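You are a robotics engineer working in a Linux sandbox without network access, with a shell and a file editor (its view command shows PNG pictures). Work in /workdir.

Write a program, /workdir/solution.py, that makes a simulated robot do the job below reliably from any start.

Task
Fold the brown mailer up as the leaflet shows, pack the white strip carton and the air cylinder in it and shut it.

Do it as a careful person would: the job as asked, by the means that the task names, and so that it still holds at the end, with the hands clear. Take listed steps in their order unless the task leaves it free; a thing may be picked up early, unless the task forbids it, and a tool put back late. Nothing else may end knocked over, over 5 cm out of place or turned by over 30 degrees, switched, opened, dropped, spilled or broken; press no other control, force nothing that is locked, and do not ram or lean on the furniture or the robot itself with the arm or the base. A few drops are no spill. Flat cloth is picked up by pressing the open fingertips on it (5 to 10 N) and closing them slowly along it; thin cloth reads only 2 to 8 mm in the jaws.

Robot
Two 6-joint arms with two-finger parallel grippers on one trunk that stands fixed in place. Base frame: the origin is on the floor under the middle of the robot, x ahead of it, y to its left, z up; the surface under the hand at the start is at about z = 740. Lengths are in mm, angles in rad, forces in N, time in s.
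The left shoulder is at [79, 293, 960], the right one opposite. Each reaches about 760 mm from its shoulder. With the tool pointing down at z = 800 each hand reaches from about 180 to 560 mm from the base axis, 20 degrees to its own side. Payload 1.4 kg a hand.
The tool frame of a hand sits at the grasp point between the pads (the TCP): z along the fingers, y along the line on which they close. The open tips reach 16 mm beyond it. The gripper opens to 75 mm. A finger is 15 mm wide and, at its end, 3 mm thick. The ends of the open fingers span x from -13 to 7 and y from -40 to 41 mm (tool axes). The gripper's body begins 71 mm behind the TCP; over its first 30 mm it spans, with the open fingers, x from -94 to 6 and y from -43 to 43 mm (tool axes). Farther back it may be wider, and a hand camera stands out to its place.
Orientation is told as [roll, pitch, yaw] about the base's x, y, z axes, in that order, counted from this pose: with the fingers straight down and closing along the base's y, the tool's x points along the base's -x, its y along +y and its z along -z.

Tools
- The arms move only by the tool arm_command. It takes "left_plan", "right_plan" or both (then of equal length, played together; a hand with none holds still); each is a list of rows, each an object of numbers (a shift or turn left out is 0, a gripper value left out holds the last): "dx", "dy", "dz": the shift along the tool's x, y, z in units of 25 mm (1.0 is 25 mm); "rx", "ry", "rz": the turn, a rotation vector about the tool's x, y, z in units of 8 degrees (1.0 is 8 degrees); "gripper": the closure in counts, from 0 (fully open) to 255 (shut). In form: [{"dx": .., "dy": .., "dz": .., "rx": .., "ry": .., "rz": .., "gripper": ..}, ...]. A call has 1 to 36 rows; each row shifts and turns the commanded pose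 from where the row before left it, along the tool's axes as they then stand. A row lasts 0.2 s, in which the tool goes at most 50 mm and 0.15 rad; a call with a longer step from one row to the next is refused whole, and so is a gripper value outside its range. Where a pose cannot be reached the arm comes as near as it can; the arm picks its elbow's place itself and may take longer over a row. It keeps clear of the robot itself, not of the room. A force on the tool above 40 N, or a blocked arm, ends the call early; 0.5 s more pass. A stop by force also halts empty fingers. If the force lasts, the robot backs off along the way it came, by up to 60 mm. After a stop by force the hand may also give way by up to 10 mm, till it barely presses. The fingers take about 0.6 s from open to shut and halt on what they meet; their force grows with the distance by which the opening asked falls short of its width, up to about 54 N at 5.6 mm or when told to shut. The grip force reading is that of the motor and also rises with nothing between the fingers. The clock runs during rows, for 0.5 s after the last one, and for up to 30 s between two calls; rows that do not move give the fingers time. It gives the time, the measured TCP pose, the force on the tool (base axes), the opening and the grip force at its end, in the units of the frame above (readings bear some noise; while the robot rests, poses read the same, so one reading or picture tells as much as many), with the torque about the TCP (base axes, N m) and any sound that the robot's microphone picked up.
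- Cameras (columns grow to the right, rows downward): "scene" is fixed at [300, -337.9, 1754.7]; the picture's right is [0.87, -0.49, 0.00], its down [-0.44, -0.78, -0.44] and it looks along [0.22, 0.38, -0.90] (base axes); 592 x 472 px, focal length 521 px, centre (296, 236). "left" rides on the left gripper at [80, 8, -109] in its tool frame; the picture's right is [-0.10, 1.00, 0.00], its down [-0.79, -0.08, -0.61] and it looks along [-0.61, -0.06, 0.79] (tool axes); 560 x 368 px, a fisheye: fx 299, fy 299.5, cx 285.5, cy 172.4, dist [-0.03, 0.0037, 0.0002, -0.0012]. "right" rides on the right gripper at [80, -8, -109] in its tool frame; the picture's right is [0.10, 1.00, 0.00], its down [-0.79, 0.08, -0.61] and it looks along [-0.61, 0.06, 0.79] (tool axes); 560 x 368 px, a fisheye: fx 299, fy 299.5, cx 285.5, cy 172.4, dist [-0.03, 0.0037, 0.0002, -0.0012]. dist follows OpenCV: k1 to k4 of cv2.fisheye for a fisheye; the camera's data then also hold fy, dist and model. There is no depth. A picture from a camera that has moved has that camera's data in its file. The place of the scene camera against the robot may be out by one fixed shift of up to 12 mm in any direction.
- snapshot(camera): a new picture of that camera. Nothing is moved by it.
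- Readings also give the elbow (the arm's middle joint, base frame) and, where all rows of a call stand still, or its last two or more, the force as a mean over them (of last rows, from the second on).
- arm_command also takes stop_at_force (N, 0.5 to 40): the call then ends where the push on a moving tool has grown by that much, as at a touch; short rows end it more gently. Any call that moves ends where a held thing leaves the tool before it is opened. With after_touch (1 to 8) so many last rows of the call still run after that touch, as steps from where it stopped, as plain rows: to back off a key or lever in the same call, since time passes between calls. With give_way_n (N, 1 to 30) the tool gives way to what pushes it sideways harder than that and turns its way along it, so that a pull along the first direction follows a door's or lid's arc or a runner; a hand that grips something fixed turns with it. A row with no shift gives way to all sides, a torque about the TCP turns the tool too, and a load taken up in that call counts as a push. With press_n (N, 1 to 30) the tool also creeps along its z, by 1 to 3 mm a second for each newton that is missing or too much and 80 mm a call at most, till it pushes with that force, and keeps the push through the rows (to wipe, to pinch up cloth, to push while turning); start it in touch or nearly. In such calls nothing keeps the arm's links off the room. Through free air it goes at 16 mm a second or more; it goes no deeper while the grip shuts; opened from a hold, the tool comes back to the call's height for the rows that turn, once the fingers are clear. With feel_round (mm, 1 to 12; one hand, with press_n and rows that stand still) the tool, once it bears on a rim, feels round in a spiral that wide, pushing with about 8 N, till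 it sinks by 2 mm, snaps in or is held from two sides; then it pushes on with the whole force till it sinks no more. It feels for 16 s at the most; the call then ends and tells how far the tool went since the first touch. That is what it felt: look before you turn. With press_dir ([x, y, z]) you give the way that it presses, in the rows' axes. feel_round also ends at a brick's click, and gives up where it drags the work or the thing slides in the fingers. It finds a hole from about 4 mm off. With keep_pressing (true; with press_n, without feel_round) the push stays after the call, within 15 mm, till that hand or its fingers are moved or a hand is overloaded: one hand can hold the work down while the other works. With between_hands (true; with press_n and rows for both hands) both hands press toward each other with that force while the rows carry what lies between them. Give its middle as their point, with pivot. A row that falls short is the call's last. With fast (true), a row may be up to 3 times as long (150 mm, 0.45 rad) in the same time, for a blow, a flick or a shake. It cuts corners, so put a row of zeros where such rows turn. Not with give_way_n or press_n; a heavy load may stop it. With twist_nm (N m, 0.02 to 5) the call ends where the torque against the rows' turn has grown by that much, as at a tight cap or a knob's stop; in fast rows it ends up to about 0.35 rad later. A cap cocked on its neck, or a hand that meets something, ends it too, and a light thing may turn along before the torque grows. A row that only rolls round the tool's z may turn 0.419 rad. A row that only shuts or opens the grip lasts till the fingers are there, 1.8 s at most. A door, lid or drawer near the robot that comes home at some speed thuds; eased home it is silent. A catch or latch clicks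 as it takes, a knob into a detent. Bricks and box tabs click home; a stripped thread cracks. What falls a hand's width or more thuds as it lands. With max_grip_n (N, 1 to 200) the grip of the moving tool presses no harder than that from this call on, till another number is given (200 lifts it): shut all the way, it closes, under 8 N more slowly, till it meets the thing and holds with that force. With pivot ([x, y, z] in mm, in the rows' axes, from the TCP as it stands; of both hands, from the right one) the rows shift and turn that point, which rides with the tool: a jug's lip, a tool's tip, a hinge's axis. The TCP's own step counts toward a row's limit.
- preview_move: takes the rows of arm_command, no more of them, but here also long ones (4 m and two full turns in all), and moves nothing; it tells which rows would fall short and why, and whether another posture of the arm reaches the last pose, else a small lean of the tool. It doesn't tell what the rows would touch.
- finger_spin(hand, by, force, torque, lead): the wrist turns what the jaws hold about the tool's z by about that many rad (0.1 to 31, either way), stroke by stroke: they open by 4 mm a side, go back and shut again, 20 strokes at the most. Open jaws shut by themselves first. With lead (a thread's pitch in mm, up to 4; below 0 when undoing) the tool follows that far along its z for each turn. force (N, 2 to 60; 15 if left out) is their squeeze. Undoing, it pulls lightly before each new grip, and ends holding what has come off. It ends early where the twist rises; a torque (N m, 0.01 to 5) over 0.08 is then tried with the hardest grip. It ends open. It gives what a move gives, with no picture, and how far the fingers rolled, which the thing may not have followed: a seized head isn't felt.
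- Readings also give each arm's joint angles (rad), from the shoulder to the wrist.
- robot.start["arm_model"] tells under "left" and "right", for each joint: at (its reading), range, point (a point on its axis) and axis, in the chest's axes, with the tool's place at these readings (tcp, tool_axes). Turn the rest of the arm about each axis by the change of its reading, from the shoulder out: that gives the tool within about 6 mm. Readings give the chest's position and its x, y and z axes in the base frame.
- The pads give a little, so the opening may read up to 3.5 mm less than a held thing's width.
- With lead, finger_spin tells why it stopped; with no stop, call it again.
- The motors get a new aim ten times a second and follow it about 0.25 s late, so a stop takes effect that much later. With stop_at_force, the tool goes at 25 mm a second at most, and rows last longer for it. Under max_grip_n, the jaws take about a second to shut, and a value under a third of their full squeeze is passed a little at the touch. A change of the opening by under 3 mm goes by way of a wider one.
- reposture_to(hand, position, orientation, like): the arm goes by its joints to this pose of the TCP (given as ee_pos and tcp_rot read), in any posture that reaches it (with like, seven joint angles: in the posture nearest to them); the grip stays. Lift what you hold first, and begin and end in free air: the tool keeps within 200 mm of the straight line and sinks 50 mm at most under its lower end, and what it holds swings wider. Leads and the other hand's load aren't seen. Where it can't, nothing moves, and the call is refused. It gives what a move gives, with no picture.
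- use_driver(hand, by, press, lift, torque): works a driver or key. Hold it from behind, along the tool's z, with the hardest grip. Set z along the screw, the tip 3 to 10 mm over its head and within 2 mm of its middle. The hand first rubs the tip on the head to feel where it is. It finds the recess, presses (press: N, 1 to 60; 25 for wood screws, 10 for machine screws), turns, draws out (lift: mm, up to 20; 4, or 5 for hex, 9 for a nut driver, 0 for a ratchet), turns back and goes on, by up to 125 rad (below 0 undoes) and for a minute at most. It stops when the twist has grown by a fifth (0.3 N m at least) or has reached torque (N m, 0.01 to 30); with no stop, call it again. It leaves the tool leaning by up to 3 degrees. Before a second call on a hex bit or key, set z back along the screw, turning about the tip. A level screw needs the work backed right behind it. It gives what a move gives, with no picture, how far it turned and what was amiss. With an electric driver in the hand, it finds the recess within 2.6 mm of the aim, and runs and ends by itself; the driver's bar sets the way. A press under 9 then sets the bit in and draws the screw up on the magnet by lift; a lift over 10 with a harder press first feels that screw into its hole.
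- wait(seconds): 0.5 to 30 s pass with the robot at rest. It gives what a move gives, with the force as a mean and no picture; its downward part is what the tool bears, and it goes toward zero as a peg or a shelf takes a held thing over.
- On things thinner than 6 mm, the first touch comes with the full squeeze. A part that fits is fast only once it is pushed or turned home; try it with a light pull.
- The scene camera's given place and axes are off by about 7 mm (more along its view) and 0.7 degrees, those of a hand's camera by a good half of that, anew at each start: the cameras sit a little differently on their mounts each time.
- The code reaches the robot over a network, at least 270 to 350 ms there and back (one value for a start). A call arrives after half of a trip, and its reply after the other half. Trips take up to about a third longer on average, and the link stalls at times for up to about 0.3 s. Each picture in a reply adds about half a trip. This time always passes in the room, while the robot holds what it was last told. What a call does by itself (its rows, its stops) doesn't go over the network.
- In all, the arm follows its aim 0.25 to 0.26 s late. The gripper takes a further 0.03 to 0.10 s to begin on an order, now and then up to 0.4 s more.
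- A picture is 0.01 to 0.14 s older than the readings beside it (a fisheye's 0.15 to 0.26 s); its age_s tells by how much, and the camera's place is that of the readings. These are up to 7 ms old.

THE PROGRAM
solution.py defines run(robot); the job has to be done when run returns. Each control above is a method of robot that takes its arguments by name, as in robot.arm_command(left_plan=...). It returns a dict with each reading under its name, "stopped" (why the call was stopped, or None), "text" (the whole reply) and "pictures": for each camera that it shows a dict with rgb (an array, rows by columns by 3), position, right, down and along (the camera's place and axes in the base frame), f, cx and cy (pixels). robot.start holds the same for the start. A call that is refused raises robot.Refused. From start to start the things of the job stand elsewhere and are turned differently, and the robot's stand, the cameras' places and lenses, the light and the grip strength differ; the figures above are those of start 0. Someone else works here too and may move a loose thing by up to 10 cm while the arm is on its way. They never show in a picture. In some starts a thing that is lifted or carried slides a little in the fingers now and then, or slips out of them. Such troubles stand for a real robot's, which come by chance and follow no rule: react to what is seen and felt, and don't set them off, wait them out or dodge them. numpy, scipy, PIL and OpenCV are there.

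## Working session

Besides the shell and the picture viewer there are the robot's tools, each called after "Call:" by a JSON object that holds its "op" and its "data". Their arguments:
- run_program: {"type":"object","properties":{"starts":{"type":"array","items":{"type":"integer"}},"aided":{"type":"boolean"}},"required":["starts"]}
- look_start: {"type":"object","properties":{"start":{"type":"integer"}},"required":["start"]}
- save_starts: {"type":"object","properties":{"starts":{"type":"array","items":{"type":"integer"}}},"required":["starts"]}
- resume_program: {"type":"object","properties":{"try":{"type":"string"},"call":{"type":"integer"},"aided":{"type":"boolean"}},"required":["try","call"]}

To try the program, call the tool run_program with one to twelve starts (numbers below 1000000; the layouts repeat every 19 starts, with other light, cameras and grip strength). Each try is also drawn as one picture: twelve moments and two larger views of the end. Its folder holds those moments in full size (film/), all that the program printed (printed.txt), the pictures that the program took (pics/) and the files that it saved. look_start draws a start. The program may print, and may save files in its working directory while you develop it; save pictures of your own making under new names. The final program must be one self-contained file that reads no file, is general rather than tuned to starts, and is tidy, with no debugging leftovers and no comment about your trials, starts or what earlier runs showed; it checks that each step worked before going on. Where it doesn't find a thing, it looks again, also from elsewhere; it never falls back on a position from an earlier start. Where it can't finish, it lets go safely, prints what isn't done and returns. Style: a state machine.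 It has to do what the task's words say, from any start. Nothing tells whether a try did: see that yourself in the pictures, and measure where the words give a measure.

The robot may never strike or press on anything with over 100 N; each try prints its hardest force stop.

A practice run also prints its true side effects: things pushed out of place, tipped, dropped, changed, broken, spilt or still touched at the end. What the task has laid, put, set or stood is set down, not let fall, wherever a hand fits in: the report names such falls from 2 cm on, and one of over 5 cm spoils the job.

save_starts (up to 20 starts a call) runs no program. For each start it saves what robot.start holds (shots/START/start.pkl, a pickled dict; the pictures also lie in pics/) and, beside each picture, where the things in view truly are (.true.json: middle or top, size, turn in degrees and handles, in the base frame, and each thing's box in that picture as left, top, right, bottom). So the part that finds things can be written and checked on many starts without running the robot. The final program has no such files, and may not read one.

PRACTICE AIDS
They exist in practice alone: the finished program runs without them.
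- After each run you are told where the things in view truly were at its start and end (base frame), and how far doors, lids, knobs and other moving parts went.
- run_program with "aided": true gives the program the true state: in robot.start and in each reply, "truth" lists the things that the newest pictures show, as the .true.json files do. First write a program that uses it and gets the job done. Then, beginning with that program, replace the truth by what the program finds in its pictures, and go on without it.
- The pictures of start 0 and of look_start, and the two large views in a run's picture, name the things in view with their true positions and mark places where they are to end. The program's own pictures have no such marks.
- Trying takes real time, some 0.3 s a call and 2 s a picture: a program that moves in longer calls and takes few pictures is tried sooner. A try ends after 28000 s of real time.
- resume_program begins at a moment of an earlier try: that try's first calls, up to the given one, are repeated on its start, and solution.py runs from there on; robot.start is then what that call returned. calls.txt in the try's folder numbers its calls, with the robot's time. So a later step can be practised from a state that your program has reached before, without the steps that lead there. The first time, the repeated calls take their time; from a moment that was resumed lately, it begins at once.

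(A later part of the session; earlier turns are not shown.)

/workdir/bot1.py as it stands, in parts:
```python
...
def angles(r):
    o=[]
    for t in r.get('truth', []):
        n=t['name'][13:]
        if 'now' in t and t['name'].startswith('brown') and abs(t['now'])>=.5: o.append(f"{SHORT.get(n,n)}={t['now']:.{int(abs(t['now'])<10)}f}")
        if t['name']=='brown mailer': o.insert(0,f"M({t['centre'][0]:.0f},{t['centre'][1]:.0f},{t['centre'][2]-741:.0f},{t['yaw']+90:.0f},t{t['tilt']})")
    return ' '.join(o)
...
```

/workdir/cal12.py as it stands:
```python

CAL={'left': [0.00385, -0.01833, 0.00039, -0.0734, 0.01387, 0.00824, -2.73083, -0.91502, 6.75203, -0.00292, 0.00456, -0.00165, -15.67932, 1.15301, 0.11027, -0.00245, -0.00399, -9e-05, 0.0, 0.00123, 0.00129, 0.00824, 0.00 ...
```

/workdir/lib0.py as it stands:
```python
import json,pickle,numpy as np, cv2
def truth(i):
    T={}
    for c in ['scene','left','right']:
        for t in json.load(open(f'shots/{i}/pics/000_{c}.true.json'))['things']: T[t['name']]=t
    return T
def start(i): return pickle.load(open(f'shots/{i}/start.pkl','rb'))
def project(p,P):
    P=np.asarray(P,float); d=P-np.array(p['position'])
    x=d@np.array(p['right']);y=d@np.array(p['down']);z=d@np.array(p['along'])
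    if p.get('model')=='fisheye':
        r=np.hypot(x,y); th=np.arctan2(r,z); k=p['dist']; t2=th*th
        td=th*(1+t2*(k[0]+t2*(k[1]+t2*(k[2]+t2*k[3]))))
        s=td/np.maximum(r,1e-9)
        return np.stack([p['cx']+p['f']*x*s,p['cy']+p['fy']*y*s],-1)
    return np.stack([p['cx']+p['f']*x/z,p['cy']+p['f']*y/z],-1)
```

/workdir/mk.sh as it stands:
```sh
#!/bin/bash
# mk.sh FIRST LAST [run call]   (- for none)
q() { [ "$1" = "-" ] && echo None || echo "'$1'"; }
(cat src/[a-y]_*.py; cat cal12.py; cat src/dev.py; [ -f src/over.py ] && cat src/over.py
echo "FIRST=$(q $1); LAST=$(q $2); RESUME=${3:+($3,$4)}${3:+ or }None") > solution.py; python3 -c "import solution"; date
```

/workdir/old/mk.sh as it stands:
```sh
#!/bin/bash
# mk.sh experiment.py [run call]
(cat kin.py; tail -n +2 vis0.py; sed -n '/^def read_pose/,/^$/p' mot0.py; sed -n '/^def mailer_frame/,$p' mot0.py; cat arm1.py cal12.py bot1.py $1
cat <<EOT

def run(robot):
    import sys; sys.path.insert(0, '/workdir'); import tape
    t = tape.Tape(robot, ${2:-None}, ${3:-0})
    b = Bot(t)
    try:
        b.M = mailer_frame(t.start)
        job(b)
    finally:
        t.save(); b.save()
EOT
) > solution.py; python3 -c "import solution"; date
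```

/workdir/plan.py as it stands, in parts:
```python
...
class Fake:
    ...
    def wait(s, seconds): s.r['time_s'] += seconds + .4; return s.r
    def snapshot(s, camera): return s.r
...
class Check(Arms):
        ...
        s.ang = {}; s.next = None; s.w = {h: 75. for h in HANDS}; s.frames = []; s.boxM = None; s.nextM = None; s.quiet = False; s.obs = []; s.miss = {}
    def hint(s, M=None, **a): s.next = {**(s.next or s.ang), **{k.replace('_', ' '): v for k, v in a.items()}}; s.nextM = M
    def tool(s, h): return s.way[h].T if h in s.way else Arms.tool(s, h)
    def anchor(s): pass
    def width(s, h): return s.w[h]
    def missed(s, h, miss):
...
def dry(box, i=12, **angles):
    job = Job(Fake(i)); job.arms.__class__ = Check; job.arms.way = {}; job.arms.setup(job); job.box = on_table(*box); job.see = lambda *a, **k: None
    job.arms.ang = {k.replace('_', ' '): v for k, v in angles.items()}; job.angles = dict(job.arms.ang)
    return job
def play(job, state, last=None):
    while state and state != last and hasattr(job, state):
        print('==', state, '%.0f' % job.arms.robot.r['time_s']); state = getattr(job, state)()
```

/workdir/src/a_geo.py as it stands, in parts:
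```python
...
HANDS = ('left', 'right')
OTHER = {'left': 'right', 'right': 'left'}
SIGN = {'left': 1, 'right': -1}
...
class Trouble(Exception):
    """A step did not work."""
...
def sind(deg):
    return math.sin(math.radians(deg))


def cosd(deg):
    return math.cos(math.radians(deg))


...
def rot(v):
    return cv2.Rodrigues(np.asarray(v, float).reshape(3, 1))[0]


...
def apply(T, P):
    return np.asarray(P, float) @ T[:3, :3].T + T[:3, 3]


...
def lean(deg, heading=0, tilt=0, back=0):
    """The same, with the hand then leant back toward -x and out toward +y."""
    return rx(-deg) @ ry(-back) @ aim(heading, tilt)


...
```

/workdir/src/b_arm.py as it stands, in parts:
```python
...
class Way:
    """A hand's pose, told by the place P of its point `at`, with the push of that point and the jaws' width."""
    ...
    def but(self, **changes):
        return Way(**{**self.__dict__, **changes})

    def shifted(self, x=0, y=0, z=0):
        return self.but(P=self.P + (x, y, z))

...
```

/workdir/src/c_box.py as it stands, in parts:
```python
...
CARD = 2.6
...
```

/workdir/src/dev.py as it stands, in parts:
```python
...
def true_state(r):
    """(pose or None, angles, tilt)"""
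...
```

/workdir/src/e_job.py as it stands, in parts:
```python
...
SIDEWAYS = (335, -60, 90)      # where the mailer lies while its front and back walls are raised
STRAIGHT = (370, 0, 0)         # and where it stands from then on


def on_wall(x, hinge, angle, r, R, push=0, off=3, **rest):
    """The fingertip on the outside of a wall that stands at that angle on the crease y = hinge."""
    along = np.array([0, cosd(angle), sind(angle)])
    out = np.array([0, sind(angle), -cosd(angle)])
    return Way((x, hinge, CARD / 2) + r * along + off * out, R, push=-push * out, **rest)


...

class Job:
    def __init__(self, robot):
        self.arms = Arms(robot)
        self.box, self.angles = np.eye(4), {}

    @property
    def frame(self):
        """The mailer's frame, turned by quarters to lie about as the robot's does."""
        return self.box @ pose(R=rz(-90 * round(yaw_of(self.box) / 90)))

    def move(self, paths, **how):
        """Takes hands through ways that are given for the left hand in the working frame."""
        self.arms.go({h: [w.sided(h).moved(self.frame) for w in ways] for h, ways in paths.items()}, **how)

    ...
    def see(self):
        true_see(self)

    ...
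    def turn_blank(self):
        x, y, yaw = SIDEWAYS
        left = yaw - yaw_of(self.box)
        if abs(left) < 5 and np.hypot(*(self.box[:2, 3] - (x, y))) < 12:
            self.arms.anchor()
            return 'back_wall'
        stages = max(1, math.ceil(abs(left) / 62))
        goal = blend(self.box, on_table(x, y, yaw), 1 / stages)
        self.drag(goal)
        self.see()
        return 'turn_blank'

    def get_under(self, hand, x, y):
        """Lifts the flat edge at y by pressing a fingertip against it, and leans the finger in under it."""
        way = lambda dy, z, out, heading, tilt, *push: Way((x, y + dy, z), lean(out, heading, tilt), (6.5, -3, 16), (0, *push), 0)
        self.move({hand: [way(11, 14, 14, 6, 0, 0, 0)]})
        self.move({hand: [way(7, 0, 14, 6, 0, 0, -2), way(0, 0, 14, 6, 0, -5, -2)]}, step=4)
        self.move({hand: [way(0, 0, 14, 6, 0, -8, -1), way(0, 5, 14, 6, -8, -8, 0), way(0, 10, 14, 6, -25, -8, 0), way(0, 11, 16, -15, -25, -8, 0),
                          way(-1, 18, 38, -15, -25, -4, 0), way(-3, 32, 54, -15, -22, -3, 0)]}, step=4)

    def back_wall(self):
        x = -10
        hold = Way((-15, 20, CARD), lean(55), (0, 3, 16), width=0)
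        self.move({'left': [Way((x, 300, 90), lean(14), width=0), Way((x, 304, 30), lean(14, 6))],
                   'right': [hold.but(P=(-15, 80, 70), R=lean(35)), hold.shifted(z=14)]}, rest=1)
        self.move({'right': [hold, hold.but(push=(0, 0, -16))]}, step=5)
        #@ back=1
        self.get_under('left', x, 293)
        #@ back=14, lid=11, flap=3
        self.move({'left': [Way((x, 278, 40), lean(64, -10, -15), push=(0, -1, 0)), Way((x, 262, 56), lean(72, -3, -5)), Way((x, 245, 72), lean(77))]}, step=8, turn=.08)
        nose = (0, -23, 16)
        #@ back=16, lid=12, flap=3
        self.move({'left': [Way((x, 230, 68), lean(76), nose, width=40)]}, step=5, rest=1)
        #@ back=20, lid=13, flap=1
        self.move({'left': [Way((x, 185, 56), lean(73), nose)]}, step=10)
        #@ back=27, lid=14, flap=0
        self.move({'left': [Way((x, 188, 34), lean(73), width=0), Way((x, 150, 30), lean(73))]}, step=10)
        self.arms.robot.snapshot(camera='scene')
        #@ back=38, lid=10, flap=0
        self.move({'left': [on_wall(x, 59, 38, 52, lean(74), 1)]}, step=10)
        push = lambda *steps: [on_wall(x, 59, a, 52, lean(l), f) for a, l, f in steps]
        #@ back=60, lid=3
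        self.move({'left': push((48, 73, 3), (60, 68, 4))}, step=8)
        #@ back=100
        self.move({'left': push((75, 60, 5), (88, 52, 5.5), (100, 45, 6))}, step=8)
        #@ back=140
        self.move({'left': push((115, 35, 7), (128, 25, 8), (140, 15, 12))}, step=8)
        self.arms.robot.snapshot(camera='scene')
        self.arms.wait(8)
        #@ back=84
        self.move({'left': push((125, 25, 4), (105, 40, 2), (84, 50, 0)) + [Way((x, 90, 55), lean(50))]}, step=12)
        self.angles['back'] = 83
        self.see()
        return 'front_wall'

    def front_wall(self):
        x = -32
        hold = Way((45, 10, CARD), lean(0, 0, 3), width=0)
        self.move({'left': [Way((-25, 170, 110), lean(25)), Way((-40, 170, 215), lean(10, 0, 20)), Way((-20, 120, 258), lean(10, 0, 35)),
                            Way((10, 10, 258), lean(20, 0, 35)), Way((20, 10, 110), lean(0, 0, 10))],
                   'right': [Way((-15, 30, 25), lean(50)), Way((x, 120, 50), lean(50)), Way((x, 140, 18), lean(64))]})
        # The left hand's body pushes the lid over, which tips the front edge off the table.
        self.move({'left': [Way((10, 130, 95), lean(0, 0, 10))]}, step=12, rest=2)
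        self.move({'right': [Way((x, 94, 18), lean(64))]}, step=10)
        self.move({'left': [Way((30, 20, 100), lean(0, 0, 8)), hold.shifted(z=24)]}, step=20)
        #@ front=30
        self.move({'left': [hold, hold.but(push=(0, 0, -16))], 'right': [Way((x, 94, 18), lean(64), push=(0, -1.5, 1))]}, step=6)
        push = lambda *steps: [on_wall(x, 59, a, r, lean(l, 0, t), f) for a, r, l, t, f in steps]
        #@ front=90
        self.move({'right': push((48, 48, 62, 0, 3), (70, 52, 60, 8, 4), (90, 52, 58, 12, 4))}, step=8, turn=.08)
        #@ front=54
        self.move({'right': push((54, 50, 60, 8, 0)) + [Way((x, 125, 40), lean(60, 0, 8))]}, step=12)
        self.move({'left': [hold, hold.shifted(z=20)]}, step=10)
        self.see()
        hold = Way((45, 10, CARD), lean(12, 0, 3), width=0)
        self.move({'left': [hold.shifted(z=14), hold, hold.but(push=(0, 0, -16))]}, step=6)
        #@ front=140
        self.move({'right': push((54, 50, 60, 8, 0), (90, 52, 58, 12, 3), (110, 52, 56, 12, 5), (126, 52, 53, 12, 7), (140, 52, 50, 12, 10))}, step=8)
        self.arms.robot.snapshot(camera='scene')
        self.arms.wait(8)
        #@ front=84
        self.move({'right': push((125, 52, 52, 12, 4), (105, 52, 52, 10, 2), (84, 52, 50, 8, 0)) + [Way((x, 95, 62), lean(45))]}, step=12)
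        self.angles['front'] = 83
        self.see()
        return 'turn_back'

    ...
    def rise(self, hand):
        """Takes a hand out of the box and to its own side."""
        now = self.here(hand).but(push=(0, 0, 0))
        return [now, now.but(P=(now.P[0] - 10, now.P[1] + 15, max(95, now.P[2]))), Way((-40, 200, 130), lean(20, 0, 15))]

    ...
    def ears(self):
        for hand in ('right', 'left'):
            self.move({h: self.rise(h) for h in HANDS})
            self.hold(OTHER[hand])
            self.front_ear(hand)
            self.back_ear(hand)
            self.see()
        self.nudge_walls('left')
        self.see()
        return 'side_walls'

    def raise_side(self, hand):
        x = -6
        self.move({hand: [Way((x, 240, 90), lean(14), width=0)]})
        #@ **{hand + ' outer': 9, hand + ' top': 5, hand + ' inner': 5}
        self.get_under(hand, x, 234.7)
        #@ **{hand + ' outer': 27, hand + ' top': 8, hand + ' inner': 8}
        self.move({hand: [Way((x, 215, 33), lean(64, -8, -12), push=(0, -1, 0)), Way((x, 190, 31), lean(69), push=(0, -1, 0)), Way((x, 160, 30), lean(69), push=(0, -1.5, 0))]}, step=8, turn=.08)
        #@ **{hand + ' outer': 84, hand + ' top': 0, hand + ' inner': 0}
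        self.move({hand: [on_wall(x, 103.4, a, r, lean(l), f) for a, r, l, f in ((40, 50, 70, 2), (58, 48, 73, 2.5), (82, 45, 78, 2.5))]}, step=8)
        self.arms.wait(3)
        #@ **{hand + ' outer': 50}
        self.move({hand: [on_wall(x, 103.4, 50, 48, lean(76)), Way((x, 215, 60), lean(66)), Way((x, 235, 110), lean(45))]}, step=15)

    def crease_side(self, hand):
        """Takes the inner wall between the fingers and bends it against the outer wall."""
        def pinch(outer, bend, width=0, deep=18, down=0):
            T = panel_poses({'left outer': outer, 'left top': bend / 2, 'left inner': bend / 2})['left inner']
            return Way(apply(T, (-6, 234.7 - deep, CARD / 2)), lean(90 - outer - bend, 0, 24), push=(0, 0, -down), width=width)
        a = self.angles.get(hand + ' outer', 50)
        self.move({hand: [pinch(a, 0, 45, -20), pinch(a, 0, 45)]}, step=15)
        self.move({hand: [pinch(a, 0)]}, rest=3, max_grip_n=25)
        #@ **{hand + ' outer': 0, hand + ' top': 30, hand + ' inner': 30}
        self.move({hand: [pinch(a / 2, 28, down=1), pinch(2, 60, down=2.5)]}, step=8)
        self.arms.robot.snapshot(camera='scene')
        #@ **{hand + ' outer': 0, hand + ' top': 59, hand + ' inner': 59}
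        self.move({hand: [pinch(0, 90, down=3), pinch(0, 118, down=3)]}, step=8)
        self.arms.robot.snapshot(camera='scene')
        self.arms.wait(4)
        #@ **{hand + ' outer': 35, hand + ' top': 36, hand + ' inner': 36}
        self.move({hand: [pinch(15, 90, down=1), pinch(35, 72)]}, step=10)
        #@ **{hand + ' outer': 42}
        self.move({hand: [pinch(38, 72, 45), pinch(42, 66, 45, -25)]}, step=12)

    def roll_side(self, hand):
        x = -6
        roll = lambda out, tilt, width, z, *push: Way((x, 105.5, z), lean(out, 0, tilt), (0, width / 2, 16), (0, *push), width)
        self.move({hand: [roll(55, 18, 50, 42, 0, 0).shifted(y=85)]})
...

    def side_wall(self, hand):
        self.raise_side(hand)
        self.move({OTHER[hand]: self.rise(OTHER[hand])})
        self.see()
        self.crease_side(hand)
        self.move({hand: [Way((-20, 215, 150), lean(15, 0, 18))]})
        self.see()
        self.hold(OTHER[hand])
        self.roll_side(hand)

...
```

```bash
cd /workdir; rm src/over.py; cp src/e_job.py old/e_job_v1.py; cat > edit.py <<'E'
import re
class F:
    def __init__(s, path='src/e_job.py'): s.p=path; s.s=open(path).read()
    def find(s,name):
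        m=re.search(r'^( *)def %s\(.*?(?=^\1def |^class |^\1@|\Z)'%name,s.s,re.S|re.M); assert m,name; return m
    def rep(s,name,new):
        m=s.find(name); s.s=s.s[:m.start()]+(new.strip('\n')+'\n\n' if new else '')+s.s[m.end():]
    def sub(s,a,b):
        assert a in s.s,a; s.s=s.s.replace(a,b)
    def add(s,new): s.s=s.s.rstrip('\n')+'\n\n'+new.strip('\n')+'\n'
    def save(s): open(s.p,'w').write(s.s.rstrip('\n')+'\n')
E
python3 - <<'E'
from edit import F
f=F()
f.sub('''class Job:''','''def by_edge(x, creases, angles, tilt=0, deep=18, pull=0, down=0, width=0):
    """The jaws on the free edge of a strip of panels; its creases and, last, its edge lie flat at the given y."""
    P, turned = np.array([x, creases[0], CARD / 2]), 0
    for angle, length in zip(angles, np.diff(creases)):
        turned += angle
        along = np.array([0, cosd(turned), sind(turned)])
        P = P + length * along
    return Way(P - deep * along, lean(90 - turned, 0, tilt), push=pull * along + (0, 0, -down), width=width)


class Job:''')
f.sub("STRAIGHT = (370, 0, 0)         # and where it stands from then on","STRAIGHT = (370, 0, 0)         # and where it stands from then on\nFRONT, BACK, SIDE = (59, 121.5), (59, 122, 237, 293), (103.4, 166.4, 173.2, 234.7)")
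f.rep('get_under','''
    def take_edge(self, hand, y, grip):
        """Takes the flat edge at y between the jaws, which end at the grip.

        A fingertip pressed against the edge lifts it by friction. Each such stroke leaves it a little
        off the table, so that the finger can then lean in under it.
        """
        x, width = grip.P[0], 60
        at = (0, width / 2, 16)
        way = lambda dy, z, out, *push: Way((x, y + dy, z), lean(out), at, (0, *push), width)
        stroke = [way(0, 0, 12, -6.5, -1), way(0, 7, 12, -6.5, 1), way(2, 7, 12, 0, 0), way(3, 0, 12, 0, -2.5), way(0, 0, 12, -3, -2.5)]
        for _ in range(4):
            self.move({hand: [way(14, 40, 12, 0, 0), way(12, 14, 12, 0, 0)]})
            self.move({hand: [way(8, 0, 12, 0, -2), way(0, 0, 12, -3, -2), *stroke * 2]}, step=4)
            self.move({hand: [way(0, 0, 12, -6.5, -2), way(0, 6, 15, -6.5, 1), way(0, 7, 30, -6, 1), way(-1, 7, 45, -4, 1), way(-3, 6, 57, -2, 1),
                              way(-12, 9, 60, -2, 1)]}, step=4, turn=.13)
            under = grip.but(P=apply(grip.T, (0, CARD / 2, 16)), at=at, push=(0, -1.5, 1), width=width)
            #@ **self.arms.later
            self.move({hand: [under]}, step=7)
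            self.move({hand: [under.but(at=(0, w / 2, 16), width=w) for w in (45, 30, 15)] + [grip]}, rest=3, max_grip_n=25)
            if self.arms.width(hand) > 1.2:
                return
            self.move({hand: [grip.but(width=width).shifted(y=30, z=10)]})
        raise Trouble('an edge of the blank could not be lifted')
''')
f.rep('back_wall','''
    def back_wall(self):
        x = 0
        hold = Way((-15, 20, CARD), lean(55), (0, 3, 16), width=0)
        self.move({'left': [Way((x, 300, 90), lean(12), width=60)], 'right': [hold.but(P=(-15, 80, 70), R=lean(35)), hold.shifted(z=14)]}, rest=1)
        self.move({'right': [hold, hold.but(push=(0, 0, -16))]}, step=5)
        arc = lambda *angles, **how: by_edge(x, BACK, angles, **how)
        #@ later=dict(back=9, lid=10, flap=9)
        self.take_edge('left', BACK[-1], arc(9, 10, 9))
        #@ back=80, lid=2, flap=0
        self.move({'left': [arc(16, 9, 3, pull=2), *[arc(a, 4, 0, pull=3) for a in (28, 40, 53, 66)], arc(80, 2, 0, pull=2)]}, step=12)
        self.arms.robot.snapshot(camera='scene')
        #@ back=50, lid=0
        self.move({'left': [arc(66, 0, 0), arc(50, 0, 0), arc(48, 0, 0, width=36), arc(48, 0, 0, deep=-25, width=36)]}, step=20)
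        push = lambda *steps: [on_wall(x - 10, 59, a, 52, lean(l), f, width=0) for a, l, f in steps]
        self.move({'left': [Way((x, 262, 130), lean(55), width=0), Way((x, 220, 45), lean(68))] + [push((48, 72, 0))[0].shifted(y=25, z=-8)]})
        #@ back=100
        self.move({'left': push((48, 72, 0), (60, 68, 1), (75, 60, 3), (88, 52, 5), (100, 45, 6))}, step=8)
        #@ back=140
        self.move({'left': push((115, 35, 7), (128, 25, 8), (140, 15, 12))}, step=8)
        self.arms.robot.snapshot(camera='scene')
        self.arms.wait(8)
        #@ back=84
        self.move({'left': push((125, 25, 4), (105, 40, 2), (84, 50, 0)) + [Way((x - 10, 90, 55), lean(50))]}, step=12)
        self.angles['back'] = 83
        self.see()
        return 'front_wall'
''')
f.rep('front_wall','''
    def front_wall(self):
        hold = Way((45, 12, CARD), lean(10, 0, 3), width=0)
        self.move({'left': [Way((-25, 170, 110), lean(25)), Way((-40, 170, 215), lean(10, 0, 20)), Way((-20, 120, 258), lean(10, 0, 35)),
                            Way((10, 0, 258), lean(20, 0, 35)), Way((20, 0, 110), lean(0, 0, 10)), hold.shifted(z=14)],
                   'right': [Way((-15, 30, 25), lean(50)), Way((0, 140, 60), lean(30))]}, rest=1)
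        self.move({'left': [hold, hold.but(push=(0, 0, -16))]}, step=5)
        arc = lambda angle, **how: by_edge(24, FRONT, [angle], **how)
        #@ later=dict(front=30)
        self.take_edge('right', FRONT[-1], arc(30))
        #@ front=65
        self.move({'right': [arc(48), arc(65)]}, step=8)
        self.arms.robot.snapshot(camera='scene')
        #@ front=40
        self.move({'right': [arc(40), arc(40, width=30), arc(40, deep=-15, width=30)]}, step=12)
        x = -32
        push = lambda *steps: [on_wall(x, 59, a, r, lean(l, 0, t), f, width=0) for a, r, l, t, f in steps]
        self.move({'right': [Way((x, 135, 26), lean(62), width=0)]})
        #@ front=90
        self.move({'right': push((40, 48, 62, 0, 0), (70, 52, 60, 8, 3), (90, 52, 58, 12, 5))}, step=8, turn=.08)
        #@ front=140
        self.move({'right': push((110, 52, 56, 12, 5.5), (126, 52, 53, 12, 7), (140, 52, 50, 12, 10))}, step=8)
        self.arms.robot.snapshot(camera='scene')
        self.arms.wait(8)
        #@ front=84
        self.move({'right': push((125, 52, 52, 12, 4), (105, 52, 52, 10, 2), (84, 52, 50, 8, 0)) + [Way((x, 95, 62), lean(45))]}, step=12)
        self.angles['front'] = 83
        self.see()
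        return 'turn_back'
''')
f.rep('raise_side','')
f.rep('crease_side','''
    def crease_side(self, hand):
        """Raises a side wall by its edge, then bends the inner wall against the outer one."""
        arc = lambda outer, bend, **how: by_edge(-6, SIDE, (outer, bend / 2, bend / 2), 24, **how)
        self.move({hand: [Way((-6, 245, 100), lean(12), width=60)]})
        #@ later={hand + ' outer': 12, hand + ' top': 9, hand + ' inner': 9}
        self.take_edge(hand, SIDE[-1], arc(12, 18))
        #@ **{hand + ' outer': 82, hand + ' top': 0, hand + ' inner': 0}
        self.move({hand: [arc(25, 10, pull=1.5), arc(45, 6, pull=2), arc(65, 4, pull=2), arc(82, 2, pull=1)]}, step=10)
        self.arms.robot.snapshot(camera='scene')
        self.arms.wait(2)
        #@ **{hand + ' outer': 25, hand + ' top': 20, hand + ' inner': 20}
        self.move({hand: [arc(55, 10), arc(25, 40, down=1.5)]}, step=10)
        self.move({OTHER[hand]: self.rise(OTHER[hand])})
        #@ **{hand + ' outer': 0, hand + ' top': 59, hand + ' inner': 59}
        self.move({hand: [arc(2, 65, down=2.5), arc(0, 90, down=3), arc(0, 118, down=3)]}, step=8)
        self.arms.robot.snapshot(camera='scene')
        self.arms.wait(4)
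        #@ **{hand + ' outer': 35, hand + ' top': 36, hand + ' inner': 36}
        self.move({hand: [arc(15, 90, down=1), arc(35, 72)]}, step=10)
        #@ **{hand + ' outer': 42}
        self.move({hand: [arc(38, 72, width=45), arc(42, 66, deep=-25, width=45), Way((-20, 215, 150), lean(15, 0, 18))]}, step=15)
''')
f.rep('side_wall','''
    def side_wall(self, hand):
        self.crease_side(hand)
        self.see()
        self.hold(OTHER[hand])
        self.roll_side(hand)
''')
f.save()
f=F('plan.py')
f.sub("def hint(s, M=None, **a): s.next","def hint(s, M=None, later=None, **a):\n        if later is not None: s.later = later; return\n        s.next")
f.sub("def width(s, h): return s.w[h]","def width(s, h): return max(s.w[h], 3)")
f.save()
E
cat > p1.py <<'E'
from plan import *
j=dry((335,-60,90)); 
play(j,'back_wall','ears')
j.arms.quiet=True; j.ears(); j.arms.quiet=False
play(j,'side_walls','pack')
E
time python3 p1.py
```

```text
== back_wall 0
 0   4.1 back_wall:3  l-q4=0.14
 1   6.4 back_wall:4  r-box=6(body/front)
 2   7.9 take_edge:11 r-box=6(body/front)
 3  13.2 take_edge:12 r-box=6(body/front)
 4  16.9 take_edge:13 r-box=6(body/front)
 5  19.6 take_edge:17 r-box=6(body/front)
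 6  21.9 take_edge:18 r-box=6(body/front)
 7  27.4 back_wall:9  r-box=6(body/front)
 8  30.5 back_wall:12 r-box=6(body/front)
 9  33.2 back_wall:14 r-box=6(body/front) l-jump=0.38
10  36.5 back_wall:16 r-box=6(body/front)
11  38.6 back_wall:18 r-box=6(body/front)
12  49.9 back_wall:22 r-box=6(body/front)
== front_wall 50
13  55.6 front_wal:2  l-box=-4(body/right wing)
14  57.9 front_wal:5  l-box=-5(body/right wing)
15  59.6 take_edge:11 l-box=-5(body/right wing)
16  64.9 take_edge:12 l-box=-5(body/right wing) cmd=1(yawmotor/finger+)
17  68.6 take_edge:13 l-box=-5(body/right wing) cmd=4(yawmotor/finger+)
18  70.1 take_edge:17 l-box=-5(body/right wing)
19  72.4 take_edge:18 l-box=-5(body/right wing)
20  74.5 front_wal:10 l-box=-5(body/right wing)
21  77.0 front_wal:13 l-box=-5(body/right wing)
22  78.3 front_wal:16 l-box=-5(body/right wing)
23  81.6 front_wal:18 l-box=-5(body/right wing) r-bar=18(cam/bar)
24  83.9 front_wal:20 l-box=-5(body/right wing) r-bar=18(cam/bar)
25  95.0 front_wal:24 l-box=-5(body/right wing) r-bar=18(cam/bar)
== turn_back 95
26 100.7 turn_back:2  l-box=-5(body/right wing)
== side_walls 232
75 265.8 crease_si:14 l-box=-1(finger-/left inner)
76 272.3 crease_si:18 l-box=6(finger-/left inner)
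83 290.0 roll_side:11 l-box=2(finger+/left front ear)
84 291.9 roll_side:14 l-box=-6(finger-/left inner)
85 293.8 roll_side:16 l-box=-7(finger-/left inner)
86 295.5 roll_side:17 l-box=4(finger-/left inner)
100 337.3 crease_si:14 r-box=-1(finger+/right inner)
101 343.8 crease_si:18 r-box=6(finger+/right inner)
108 361.5 roll_side:11 r-box=2(finger-/right front ear)
109 363.4 roll_side:14 r-box=-6(finger+/right inner)
110 365.3 roll_side:16 r-box=-7(finger+/right inner)
111 367.0 roll_side:17 r-box=4(finger+/right inner)
real	0m28.852s
user	0m28.445s
sys	0m0.241s
```

```bash
cd /workdir; sed -i "s/by_edge(24, FRONT/by_edge(-22, FRONT/; s/hold = Way((45, 12, CARD), lean(10, 0, 3), width=0)/hold = Way((40, 12, CARD), lean(8, 0, 3), width=0)/" src/e_job.py; cat > p1.py <<'E'
from plan import *
j=dry((335,-60,90)); j.arms.quiet=True; j.back_wall(); j.arms.quiet=False
play(j,'front_wall','turn_back')
E
python3 p1.py; ./mk.sh - pack 22 18
```

```text
== front_wall 50
13  55.6 front_wal:2  l-box=-0(body/right wing)
14  57.9 front_wal:5  l-box=-2(body/right wing)
15  59.6 take_edge:11 l-box=-2(body/right wing)
16  64.9 take_edge:12 hands=23(yawmotor/yawmotor) l-box=-2(body/right wing) cmd=11(yawmotor/finger+)
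17  68.6 take_edge:13 hands=24(yawmotor/yawmotor) l-box=-2(body/right wing)
18  70.1 take_edge:17 l-box=-2(body/right wing)
19  72.4 take_edge:18 l-box=-2(body/right wing)
20  74.5 front_wal:10 l-box=-2(body/right wing)
21  77.0 front_wal:13 l-box=-2(body/right wing)
22  78.3 front_wal:16 l-box=-2(body/right wing)
23  81.6 front_wal:18 l-box=-2(body/right wing) r-bar=18(cam/bar)
24  83.9 front_wal:20 hands=24(body/finger+) l-box=-2(body/right wing) r-bar=18(cam/bar)
25  95.0 front_wal:24 l-box=-2(body/right wing) r-bar=18(cam/bar)
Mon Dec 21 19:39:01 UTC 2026
```

Call:
{"op": "resume_program", "data": {"try": "022_start12", "call": 18, "aided": true}}

```text
start 12: the program ran to its end; ended at 142 s after 38 calls; force stops 0; side effects: none; picture: runs/040_start12/film.png
truly, at the start (base frame, mm): brown mailer middle [295.0, -13.0, 741.0], turned -88.0 degrees; white strip carton middle [498.0, -335.0, 750.0], turned -36.0 degrees; brown mailer inside top [299.0, -12.0, 743.0], turned -88.0 degrees; air cylinder middle [407.0, 323.0, 749.0], turned 85.0 degrees; green plug gauge middle [432.0, -528.0, 782.0], turned -90.0 degrees; red plug gauge middle [432.0, -458.0, 782.0], turned -90.0 degrees; yellow oil bottle middle [462.0, -602.0, 790.0], turned -90.0 degrees; brown mailer left outer wall middle [290.0, 122.0, 741.0], turned to -0.0 degrees (shut 90.0, open 0.0); brown mailer left wall top middle [289.0, 157.0, 741.0], turned to 0.0 degrees (shut 90.0, open 0.0); brown mailer left back ear middle [380.0, 116.0, 741.0], turned to 0.0 degrees (shut 90.0, open 0.0); brown mailer left inner wall middle [288.0, 191.0, 741.0], turned to 0.0 degrees (shut 90.0, open 0.0); brown mailer left front ear middle [202.0, 111.0, 741.0], turned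 to -0.0 degrees (shut 90.0, open 0.0); brown mailer back wall middle [385.0, -10.0, 741.0], turned to -0.0 degrees (shut 90.0, open 0.0); brown mailer left lid wing middle [471.0, 108.0, 741.0], turned to 0.0 degrees (shut 90.0, open 0.0); brown mailer front wall middle [204.0, -15.0, 741.0], turned to 0.0 degrees (shut 90.0, open 0.0); brown mailer lid middle [474.0, -7.0, 741.0], turned to -0.0 degrees (shut 90.0, open 0.0)
truly, at the end (base frame, mm): brown mailer middle [335.0, -72.0, 742.0], turned 5.0 degrees; white strip carton middle [498.0, -335.0, 750.0], turned -36.0 degrees; brown mailer inside top [335.0, -68.0, 743.0], turned 5.0 degrees; air cylinder middle [407.0, 323.0, 749.0], turned 85.0 degrees; brown mailer front wall middle [342.0, -162.0, 742.0], turned to 0.2 degrees (shut 90.0, open 0.0); brown mailer left front ear middle [216.0, -171.0, 742.0], turned to 0.0 degrees (shut 90.0, open 0.0); brown mailer right front ear middle [468.0, -150.0, 742.0], turned to 0.2 degrees (shut 90.0, open 0.0); brown mailer left outer wall middle [201.0, -82.0, 742.0], turned to 0.2 degrees (shut 90.0, open 0.0); brown mailer right outer wall middle [470.0, -61.0, 742.0], turned to 0.2 degrees (shut 90.0, open 0.0); brown mailer tuck flap middle [314.0, 191.0, 764.0], turned to 0.3 degrees (shut 90.0, open 0.0); brown mailer left wall top middle [166.0, -85.0, 742.0], turned to 0.1 degrees (shut 90.0, open 0.0); brown mailer back wall middle [328.0, 19.0, 741.0], turned to 0.0 degrees (shut 90.0, open 0.0); brown mailer right wall top middle [504.0, -58.0, 742.0], turned to 0.1 degrees (shut 90.0, open 0.0); brown mailer left inner wall middle [132.0, -88.0, 742.0], turned to 0.0 degrees (shut 90.0, open 0.0); brown mailer right inner wall middle [539.0, -55.0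, 742.0], turned to -0.0 degrees (shut 90.0, open 0.0); brown mailer left back ear middle [202.0, 7.0, 742.0], turned to 0.2 degrees (shut 90.0, open 0.0)
truly, parts that move: brown mailer left outer wall turns from 90 (shut) to 0 (open) degrees: -0 at the start, -0 to 0.5 on the way, 0.2 at the end; brown mailer left wall top turns from 90 (shut) to 0 (open) degrees: 0 at the start, 0 to 0.1 on the way, 0.1 at the end; brown mailer left back ear turns from 90 (shut) to 0 (open) degrees: 0 at the start, 0 to 0.2 on the way, 0.2 at the end; brown mailer left inner wall turns from 90 (shut) to 0 (open) degrees: 0 at the start, 0 to 0 on the way, 0 at the end; brown mailer left front ear turns from 90 (shut) to 0 (open) degrees: -0 at the start, -0 to 0.1 on the way, 0 at the end; brown mailer back wall turns from 90 (shut) to 0 (open) degrees: -0 at the start, -0 to 4.8 on the way, 0 at the end; brown mailer left lid wing turns from 90 (shut) to 0 (open) degrees: 0 at the start, 0 to 0.1 on the way, 0 at the end; brown mailer front wall turns from 90 (shut) to 0 (open) degrees: 0 at the start, 0 to 0.3 on the way, 0.2 at the end
34,-70,95.8 t0 z1)
   see M(334,-70,95.8)
== 19 back_wall t=33
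20 back_wall:3 l(300,0,90)d(0,0,-1)F(-0,-1,0)w60 r(-20,15,17)d(-1,-3,0)F(-2,-3,-1)w0 M(334,-70,95.9 t0 z1)
21 back_wall:4 r(-20,15,3)d(-4,0,-4)F(-2,1,17)w0 M(334,-70,95.9)
22 take_edge:11 l(305,0,14)d(2,-1,3)F(2,2,2)w60
23 take_edge:12 l(293,0,0)d(-2,-4,0)F(2,2,2)w60 M(334,-71,95.9)
24 take_edge:13 l(281,0,9)d(10,-4,-4)F(7,-0,-0)w60 lid=1
25 take_edge:17 l(264,0,65)d(19,-6,-11)F(10,-1,-1)w60 M(335,-72,95.4) B=5 flap=4 lid=10
26 take_edge:18 l(264,0,66)d(15,-7,-12)F(8,-1,-1)w27 M(335,-72,95.3) B=4 lid=7
27 back_wall:9 l(91,-0,215)d(1,3,5)F(5,4,-2)w0 M(335,-73,95.3) Lo=0 lid=9
28 back_wall:10 #1 scene
29 back_wall:12 l(232,0,194)d(2,1,-3)F(-1,1,-1)w36
30 back_wall:14 l(121,10,30)d(1,-1,1)F(2,-1,2)w1
31 back_wall:16 l(53,10,53)d(-16,-4,14)F(1,0,-0)w1
32 back_wall:18 l(21,10,37)d(-32,-9,-7)F(2,1,2)w1
33 back_wall:19 #2 scene
34 back_wall:20
35 back_wall:22 l(90,10,55)d(-0,-1,-2)F(-1,-2,-1)w1
36 true_see:1 #3 scene
   see M(335,-73,95.3) Lo=0 lid=9
== 36 front_wall t=84
37 front_wal:2 l(12,-40,17)d(0,-4,2)F(-0,0,1)w1 r(-140,-0,60)d(3,1,-2)F(0,-1,1)w0 M(336,-73,95.3 t0 z1)
38 front_wal:5 l(12,-40,3)d(4,-3,-2)F(3,3,17)w1 M(336,-73,95.3)
39 take_edge:11 r(-134,22,14)d(1,-2,3)F(-1,-1,2)w60
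40 take_edge:12 r(-122,22,0)d(3,-0,-0)F(-2,-2,1)w61 M(335,-72,94.7)
41 take_edge:13 r(-110,22,9)d(8,2,8)F(-0,2,2)w60 M(335,-72,94.8)
42 take_edge:17 r(-98,22,22)d(6,2,3)F(-1,-1,-1)w60
43 take_edge:18 r(-98,22,24)d(-1,0,0)F(-0,-2,-0)w20
44 front_wal:10 r(-78,22,42)d(-0,1,-2)F(1,1,-2)w0
45 front_wal:11 #4 scene
46 front_wal:13 r(-118,22,51)d(3,2,-1)F(1,-0,-2)w30
47 front_wal:16 r(-135,32,26)d(0,-0,-1)F(2,3,2)w10
48 front_wal:18 r(-62,32,53)d(9,7,6)F(-1,-3,-3)w0
49 front_wal:20 r(-21,32,37)d(-1,11,-13)F(-0,-0,2)w0
50 front_wal:21 #5 scene
51 front_wal:22
52 front_wal:24 r(-95,32,62)d(3,1,0)F(2,3,0)w0
53 true_see:1 #6 scene
   see M(335,-72,94.8) lid=9
== 53 turn_back t=132
54 turn_back:2 l(330,60,200)d(1,-2,-1)F(-1,-3,1)w1 r(-140,10,95)d(-0,1,-3)F(-0,1,0)w0 M(335,-72,94.8 t0 z1)
55 true_see:1 #7 scene
   see M(335,-72,94.8) lid=9
56 carry:4 r(-97,0,38)d(0,-1,36)F(-2,-1,-0)w40 stopped: stopped in row 13 (right hand): the arm was blocked (forearm on something outside); the commanded pose is now 
ERROR Trouble('a move was cut short (stopped in row 13 (right hand): the arm was blocked (forearm on something outside); the commanded pose is now the measured one)') [('run', 822), ('turn_back', 605), ('carry', 590), ('go', 354)]
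```

```bash
cd /workdir; cat > src/over.py <<'E'
def trial(self, hand, v, x, y, E):
    w, lam, f = 62, 11, 7
    n, s = [(0, 1), (1, 1), (1, 0), (1, -1)][v]
    at = ({1: -8, 0: 0, -1: 6.5}[s], w / 2, 16)
    def way(dy, z, out, h, t, *push):
        return Way((x + E[5], y + dy + E[0], z + E[1]), rot(E[2:5]) @ lean(out, h * s, t * s), at, (0, *push), w)
    m = lambda *w, **k: self.move({hand: list(w)}, **k)
    m(way(12, 14, lam, -6, -2, 0, 0))
    m(way(8, 0, lam, -6, -2, 0, -2.5), way(0, 0, lam, -6, -2, -3, -2.5), step=4)
    if n:
        m(way(0, 0, lam, -6, -2, -f, -1.5), way(0, 6, lam, -6, -2, -f, 1), way(3, 7, lam, -6, -2, 0, 0), way(9, 8, lam, -6, -2, 0, 0), step=6)
    a = true_state(self.arms.reading)[1]
    if n:
        m(way(8, 0, lam, -6, -2, 0, -2.5), way(0, 0, lam, -6, -2, -3, -2.5), step=4)
    m(way(0, 0, lam, -6, -2, -f, -1.5), way(0, 6, lam, -7, 6, -f, 1), way(0, 8, lam + 2, -3, 15, -f, 1), way(0, 8, lam + 6, 10, 21, -f, 1),
      way(-1, 8, 45, 8, 21, -4, 1), way(-3, 8, 58, 4, 21, -2, 1), way(-10, 7, 60, 4, 21, -2, 1), turn=.14, step=6)
    lag = (self.frame[:3, :3].T @ self.arms.lag(hand))[1] * SIGN[hand]
    M, A, tl = true_state(self.arms.robot.snapshot(camera='scene'))
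    m(way(18, 8, 45, 0, 10, 0, 0), Way((x, y + 5, 40), lean(10), width=0), Way((x, y - 12, 25), lean(10)), Way((x, y - 12, 6), lean(10)))
    m(Way((x, y - 12, 2), lean(10), push=(0, 0, -4)), Way((x, y - 12, 2), lean(10), push=(0, 0, -4)), Way((x, y - 12, 25), lean(10)), step=8)
    hh = lambda A: A.get('front', -9) * 1.08 if hand == 'right' else A.get('back', -9) * 4.1 + A.get('lid', 0) * 3 + A.get('flap', 0)
    return '%.1f/%.0f/%.0f' % (hh(a), hh(A), -lag)
def probe(self):
    rng = np.random.default_rng(3); res = []
    for hand, x, y in (('right', -26, 121.5), ('left', 0, 293)):
        hold = Way((-15, 20, CARD), lean(55), (0, 3, 16), width=0) if hand == 'left' else Way((40, 20, CARD), lean(12, 0, 3), width=0)
        self.move({h: [Way((-20, 200, 130), lean(20, 0, 5), width=0)] for h in HANDS})
        self.move({OTHER[hand]: [hold.shifted(y=40, z=60), hold.shifted(z=14)]}, rest=1)
        self.move({OTHER[hand]: [hold, hold.but(push=(0, 0, -17))]}, step=5)
        self.see()
        for k in range(3 if hand == 'right' else 2):
            E = np.r_[rng.normal(0, [1.5, 1]), rng.normal(0, .025, 3), rng.uniform(0, 6)]
            for v in range(4):
                if hand == 'left' and v == 2: continue
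                res.append((hand, v, trial(self, hand, v, x if hand == 'left' or v != 2 else x + 6 * k, y, E)))
                self.box = true_state(self.arms.robot.log[-3][1])[0]
        self.move({OTHER[hand]: [hold, hold.shifted(z=40)]})
        for v in range(4): print(v, [r[2] for r in res if r[1] == v])
Job.probe = probe
E
sed -i "s/('right', -26, 121.5)/('right', 22, 121.5)/; s/Way((40, 20, CARD), lean(12, 0, 3)/Way((27, 42, CARD), lean(20, 0, 3)/" src/over.py; ./mk.sh probe - 22 18
```

```text
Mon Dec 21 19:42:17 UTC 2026
```

Call:
{"op": "resume_program", "data": {"try": "022_start12", "call": 18, "aided": true}}

```text
start 12: the program ran to its end; ended at 252 s after 103 calls; force stops 0; side effects: spares box is still touched; spares box flap is still touched; picture: runs/041_start12/film.png
truly, at the start (base frame, mm): brown mailer middle [295.0, -13.0, 741.0], turned -88.0 degrees; white strip carton middle [498.0, -335.0, 750.0], turned -36.0 degrees; brown mailer inside top [299.0, -12.0, 743.0], turned -88.0 degrees; air cylinder middle [407.0, 323.0, 749.0], turned 85.0 degrees; green plug gauge middle [432.0, -528.0, 782.0], turned -90.0 degrees; red plug gauge middle [432.0, -458.0, 782.0], turned -90.0 degrees; yellow oil bottle middle [462.0, -602.0, 790.0], turned -90.0 degrees; brown mailer left outer wall middle [290.0, 122.0, 741.0], turned to -0.0 degrees (shut 90.0, open 0.0); brown mailer left wall top middle [289.0, 157.0, 741.0], turned to 0.0 degrees (shut 90.0, open 0.0); brown mailer left back ear middle [380.0, 116.0, 741.0], turned to 0.0 degrees (shut 90.0, open 0.0); brown mailer left inner wall middle [288.0, 191.0, 741.0], turned to 0.0 degrees (shut 90.0, open 0.0); brown mailer left front ear middle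 [202.0, 111.0, 741.0], turned to -0.0 degrees (shut 90.0, open 0.0); brown mailer back wall middle [385.0, -10.0, 741.0], turned to -0.0 degrees (shut 90.0, open 0.0); brown mailer left lid wing middle [471.0, 108.0, 741.0], turned to 0.0 degrees (shut 90.0, open 0.0); brown mailer front wall middle [204.0, -15.0, 741.0], turned to 0.0 degrees (shut 90.0, open 0.0); brown mailer lid middle [474.0, -7.0, 741.0], turned to -0.0 degrees (shut 90.0, open 0.0)
truly, at the end (base frame, mm): brown mailer middle [336.0, -70.0, 741.0], turned 6.0 degrees; white strip carton middle [498.0, -335.0, 750.0], turned -36.0 degrees; brown mailer inside top [335.0, -66.0, 743.0], turned 6.0 degrees; air cylinder middle [407.0, 323.0, 749.0], turned 85.0 degrees; brown mailer tuck flap middle [308.0, 193.0, 754.0], turned to -0.0 degrees (shut 90.0, open 0.0); brown mailer front wall middle [345.0, -159.0, 742.0], turned to 0.3 degrees (shut 90.0, open 0.0); brown mailer lid middle [317.0, 109.0, 748.0], turned to 2.1 degrees (shut 90.0, open 0.0); brown mailer left outer wall middle [202.0, -84.0, 742.0], turned to 0.7 degrees (shut 90.0, open 0.0); brown mailer back wall middle [326.0, 21.0, 743.0], turned to 1.9 degrees (shut 90.0, open 0.0); brown mailer left front ear middle [220.0, -171.0, 742.0], turned to 0.0 degrees (shut 90.0, open 0.0); brown mailer left lid wing middle [202.0, 97.0, 748.0], turned to 0.0 degrees (shut 90.0, open 0.0); brown mailer right front ear middle [471.0, -145.0, 742.0], turned to 0.4 degrees (shut 90.0, open 0.0); brown mailer right outer wall middle [470.0, -56.0, 742.0], turned to 0.0 degrees (shut 90.0, open 0.0); brown mailer left wall top middle [167.0, -87.0, 742.0], turned to 0.1 degrees (shut 90.0, open 0.0); brown mailer right lid wing middle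 [432.0, 121.0, 748.0], turned to 0.0 degrees (shut 90.0, open 0.0); brown mailer left back ear middle [201.0, 6.0, 743.0], turned to 0.3 degrees (shut 90.0, open 0.0)
truly, parts that move: brown mailer left outer wall turns from 90 (shut) to 0 (open) degrees: -0 at the start, -0 to 0.7 on the way, 0.7 at the end; brown mailer left wall top turns from 90 (shut) to 0 (open) degrees: 0 at the start, 0 to 0.1 on the way, 0.1 at the end; brown mailer left back ear turns from 90 (shut) to 0 (open) degrees: 0 at the start, 0 to 0.3 on the way, 0.3 at the end; brown mailer left inner wall turns from 90 (shut) to 0 (open) degrees: 0 at the start, 0 to 0 on the way, 0 at the end; brown mailer left front ear turns from 90 (shut) to 0 (open) degrees: -0 at the start, -0 to 0.1 on the way, 0 at the end; brown mailer back wall turns from 90 (shut) to 0 (open) degrees: -0 at the start, -0 to 1.9 on the way, 1.9 at the end; brown mailer left lid wing turns from 90 (shut) to 0 (open) degrees: 0 at the start, 0 to 0 on the way, 0 at the end; brown mailer front wall turns from 90 (shut) to 0 (open) degrees: 0 at the start, 0 to 5.8 on the way, 0.3 at the end
,-26,-1)d(2,-1,0)F(-5,2,3)w62
86 <lambda>:0 r(-111,-26,6)d(-13,-4,-2)F(-10,4,5)w62 M(335,-68,96.4) F=1
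87 trial:17 #10 scene
88 <lambda>:0 r(-109,-22,6)d(2,-2,1)F(-1,3,1)w0
89 <lambda>:0 r(-109,-22,25)d(1,2,-4)F(-1,0,-1)w0
90 <lambda>:0 r(-133,-26,13)d(0,-1,-1)F(-0,1,1)w62
91 <lambda>:0 r(-121,-26,-1)d(2,-2,0)F(-4,4,5)w62
92 <lambda>:0 r(-130,-26,7)d(1,-1,-3)F(1,-1,-1)w62
93 <lambda>:0 r(-121,-26,-1)d(-1,-2,1)F(-2,2,0)w62
94 <lambda>:0 r(-111,-26,6)d(-3,-1,-2)F(-3,1,0)w62 M(335,-68,96.4 t1 z1) B=1 F=6
95 trial:17 #11 scene
96 <lambda>:0 r(-110,-22,6)d(2,-3,3)F(-1,0,1)w0 M(335,-68,96.6) F=1
97 <lambda>:0 r(-110,-22,25)d(-0,0,-5)F(-0,3,1)w0
98 <lambda>:0 r(-133,-38,13)d(-1,-0,1)F(0,5,1)w62
99 <lambda>:0 r(-121,-38,-1)d(1,-3,0)F(-4,0,3)w62
100 <lambda>:0 r(-130,-38,7)d(2,-2,-4)F(1,-2,-2)w62 F=1
101 <lambda>:0 r(-121,-38,-1)d(1,-4,1)F(-5,3,3)w62
102 <lambda>:0 r(-111,-38,6)d(-5,-3,-3)F(-3,3,-0)w62 M(335,-68,96.4 t0 z1) F=4
103 trial:17 #12 scene
104 <lambda>:0 r(-109,-34,6)d(0,-3,2)F(0,-1,1)w0 M(335,-68,96.4) F=1
105 <lambda>:0 r(-109,-34,25)d(0,1,-4)F(0,-1,-1)w0
106 <lambda>:0 r(-133,-26,13)d(2,0,-4)F(1,-2,-1)w62
107 <lambda>:0 r(-121,-26,-1)d(1,-3,1)F(-4,4,4)w62
108 <lambda>:0 r(-130,-26,7)d(-0,-1,-4)F(0,-1,0)w62 F=1
109 <lambda>:0 r(-121,-26,-1)d(2,-2,1)F(-4,1,3)w62 M(335,-68,96.6)
110 <lambda>:0 r(-111,-26,6)d(-7,-3,-2)F(-5,-6,-2)w62 M(335,-68,96.4 t0 z1) F=6
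111 trial:17 #13 scene
112 <lambda>:0 r(-109,-22,6)d(2,1,1)F(-0,1,1)w0 M(335,-68,96.4) F=1
113 <lambda>:0 r(-109,-22,25)d(1,1,-3)F(0,-1,-1)w0
114 probe:14 l(42,-27,43)d(2,1,-3)F(1,2,-1)w0 M(335,-68,96.4 t0 z1)
0 ['0.0/-0/-8', '-0.0/1/-7', '-0.0/1/13']
1 ['1.0/6/4', '1.4/6/4', '0.4/6/3']
2 ['0.4/1/-7', '-0.0/-0/-8', '1.1/5/5']
3 ['0.5/1/-9', '-0.0/-0/-9', '1.4/6/7']
115 probe:4 l(200,20,130)d(-2,-4,-2)F(-1,-2,0)w0 r(-200,20,130)d(1,1,-3)F(1,-0,-1)w0 M(335,-68,96.5 t0 z1)
116 probe:5 r(-20,15,17)d(1,-1,1)F(0,-0,0)w0 M(335,-68,96.4 t0 z1)
117 probe:6 r(-20,15,3)d(-3,0,-4)F(0,2,21)w0 M(335,-68,96.4)
118 true_see:1 #14 scene
   see M(335,-68,96.4)
119 <lambda>:0 l(306,-2,14)d(-1,4,1)F(-0,2,1)w62
120 <lambda>:0 l(294,-2,-0)d(-4,-1,0)F(4,-2,3)w63
121 <lambda>:0 l(284,-2,7)d(7,-6,5)F(4,-2,0)w63 M(336,-70,95.8) B=2 Lo=1 lid=2 left hand out of reach, approached as far as the arm can: row 12 (row 12: the arm would meet the robot's body; short by 3.0 mm and 0.052 rad)
ERROR Trouble('a move was cut short (out of reach)') [('run', 822), ('probe', 861), ('trial', 841), ('<lambda>', 833), ('move', 460), ('go', 354)]
```

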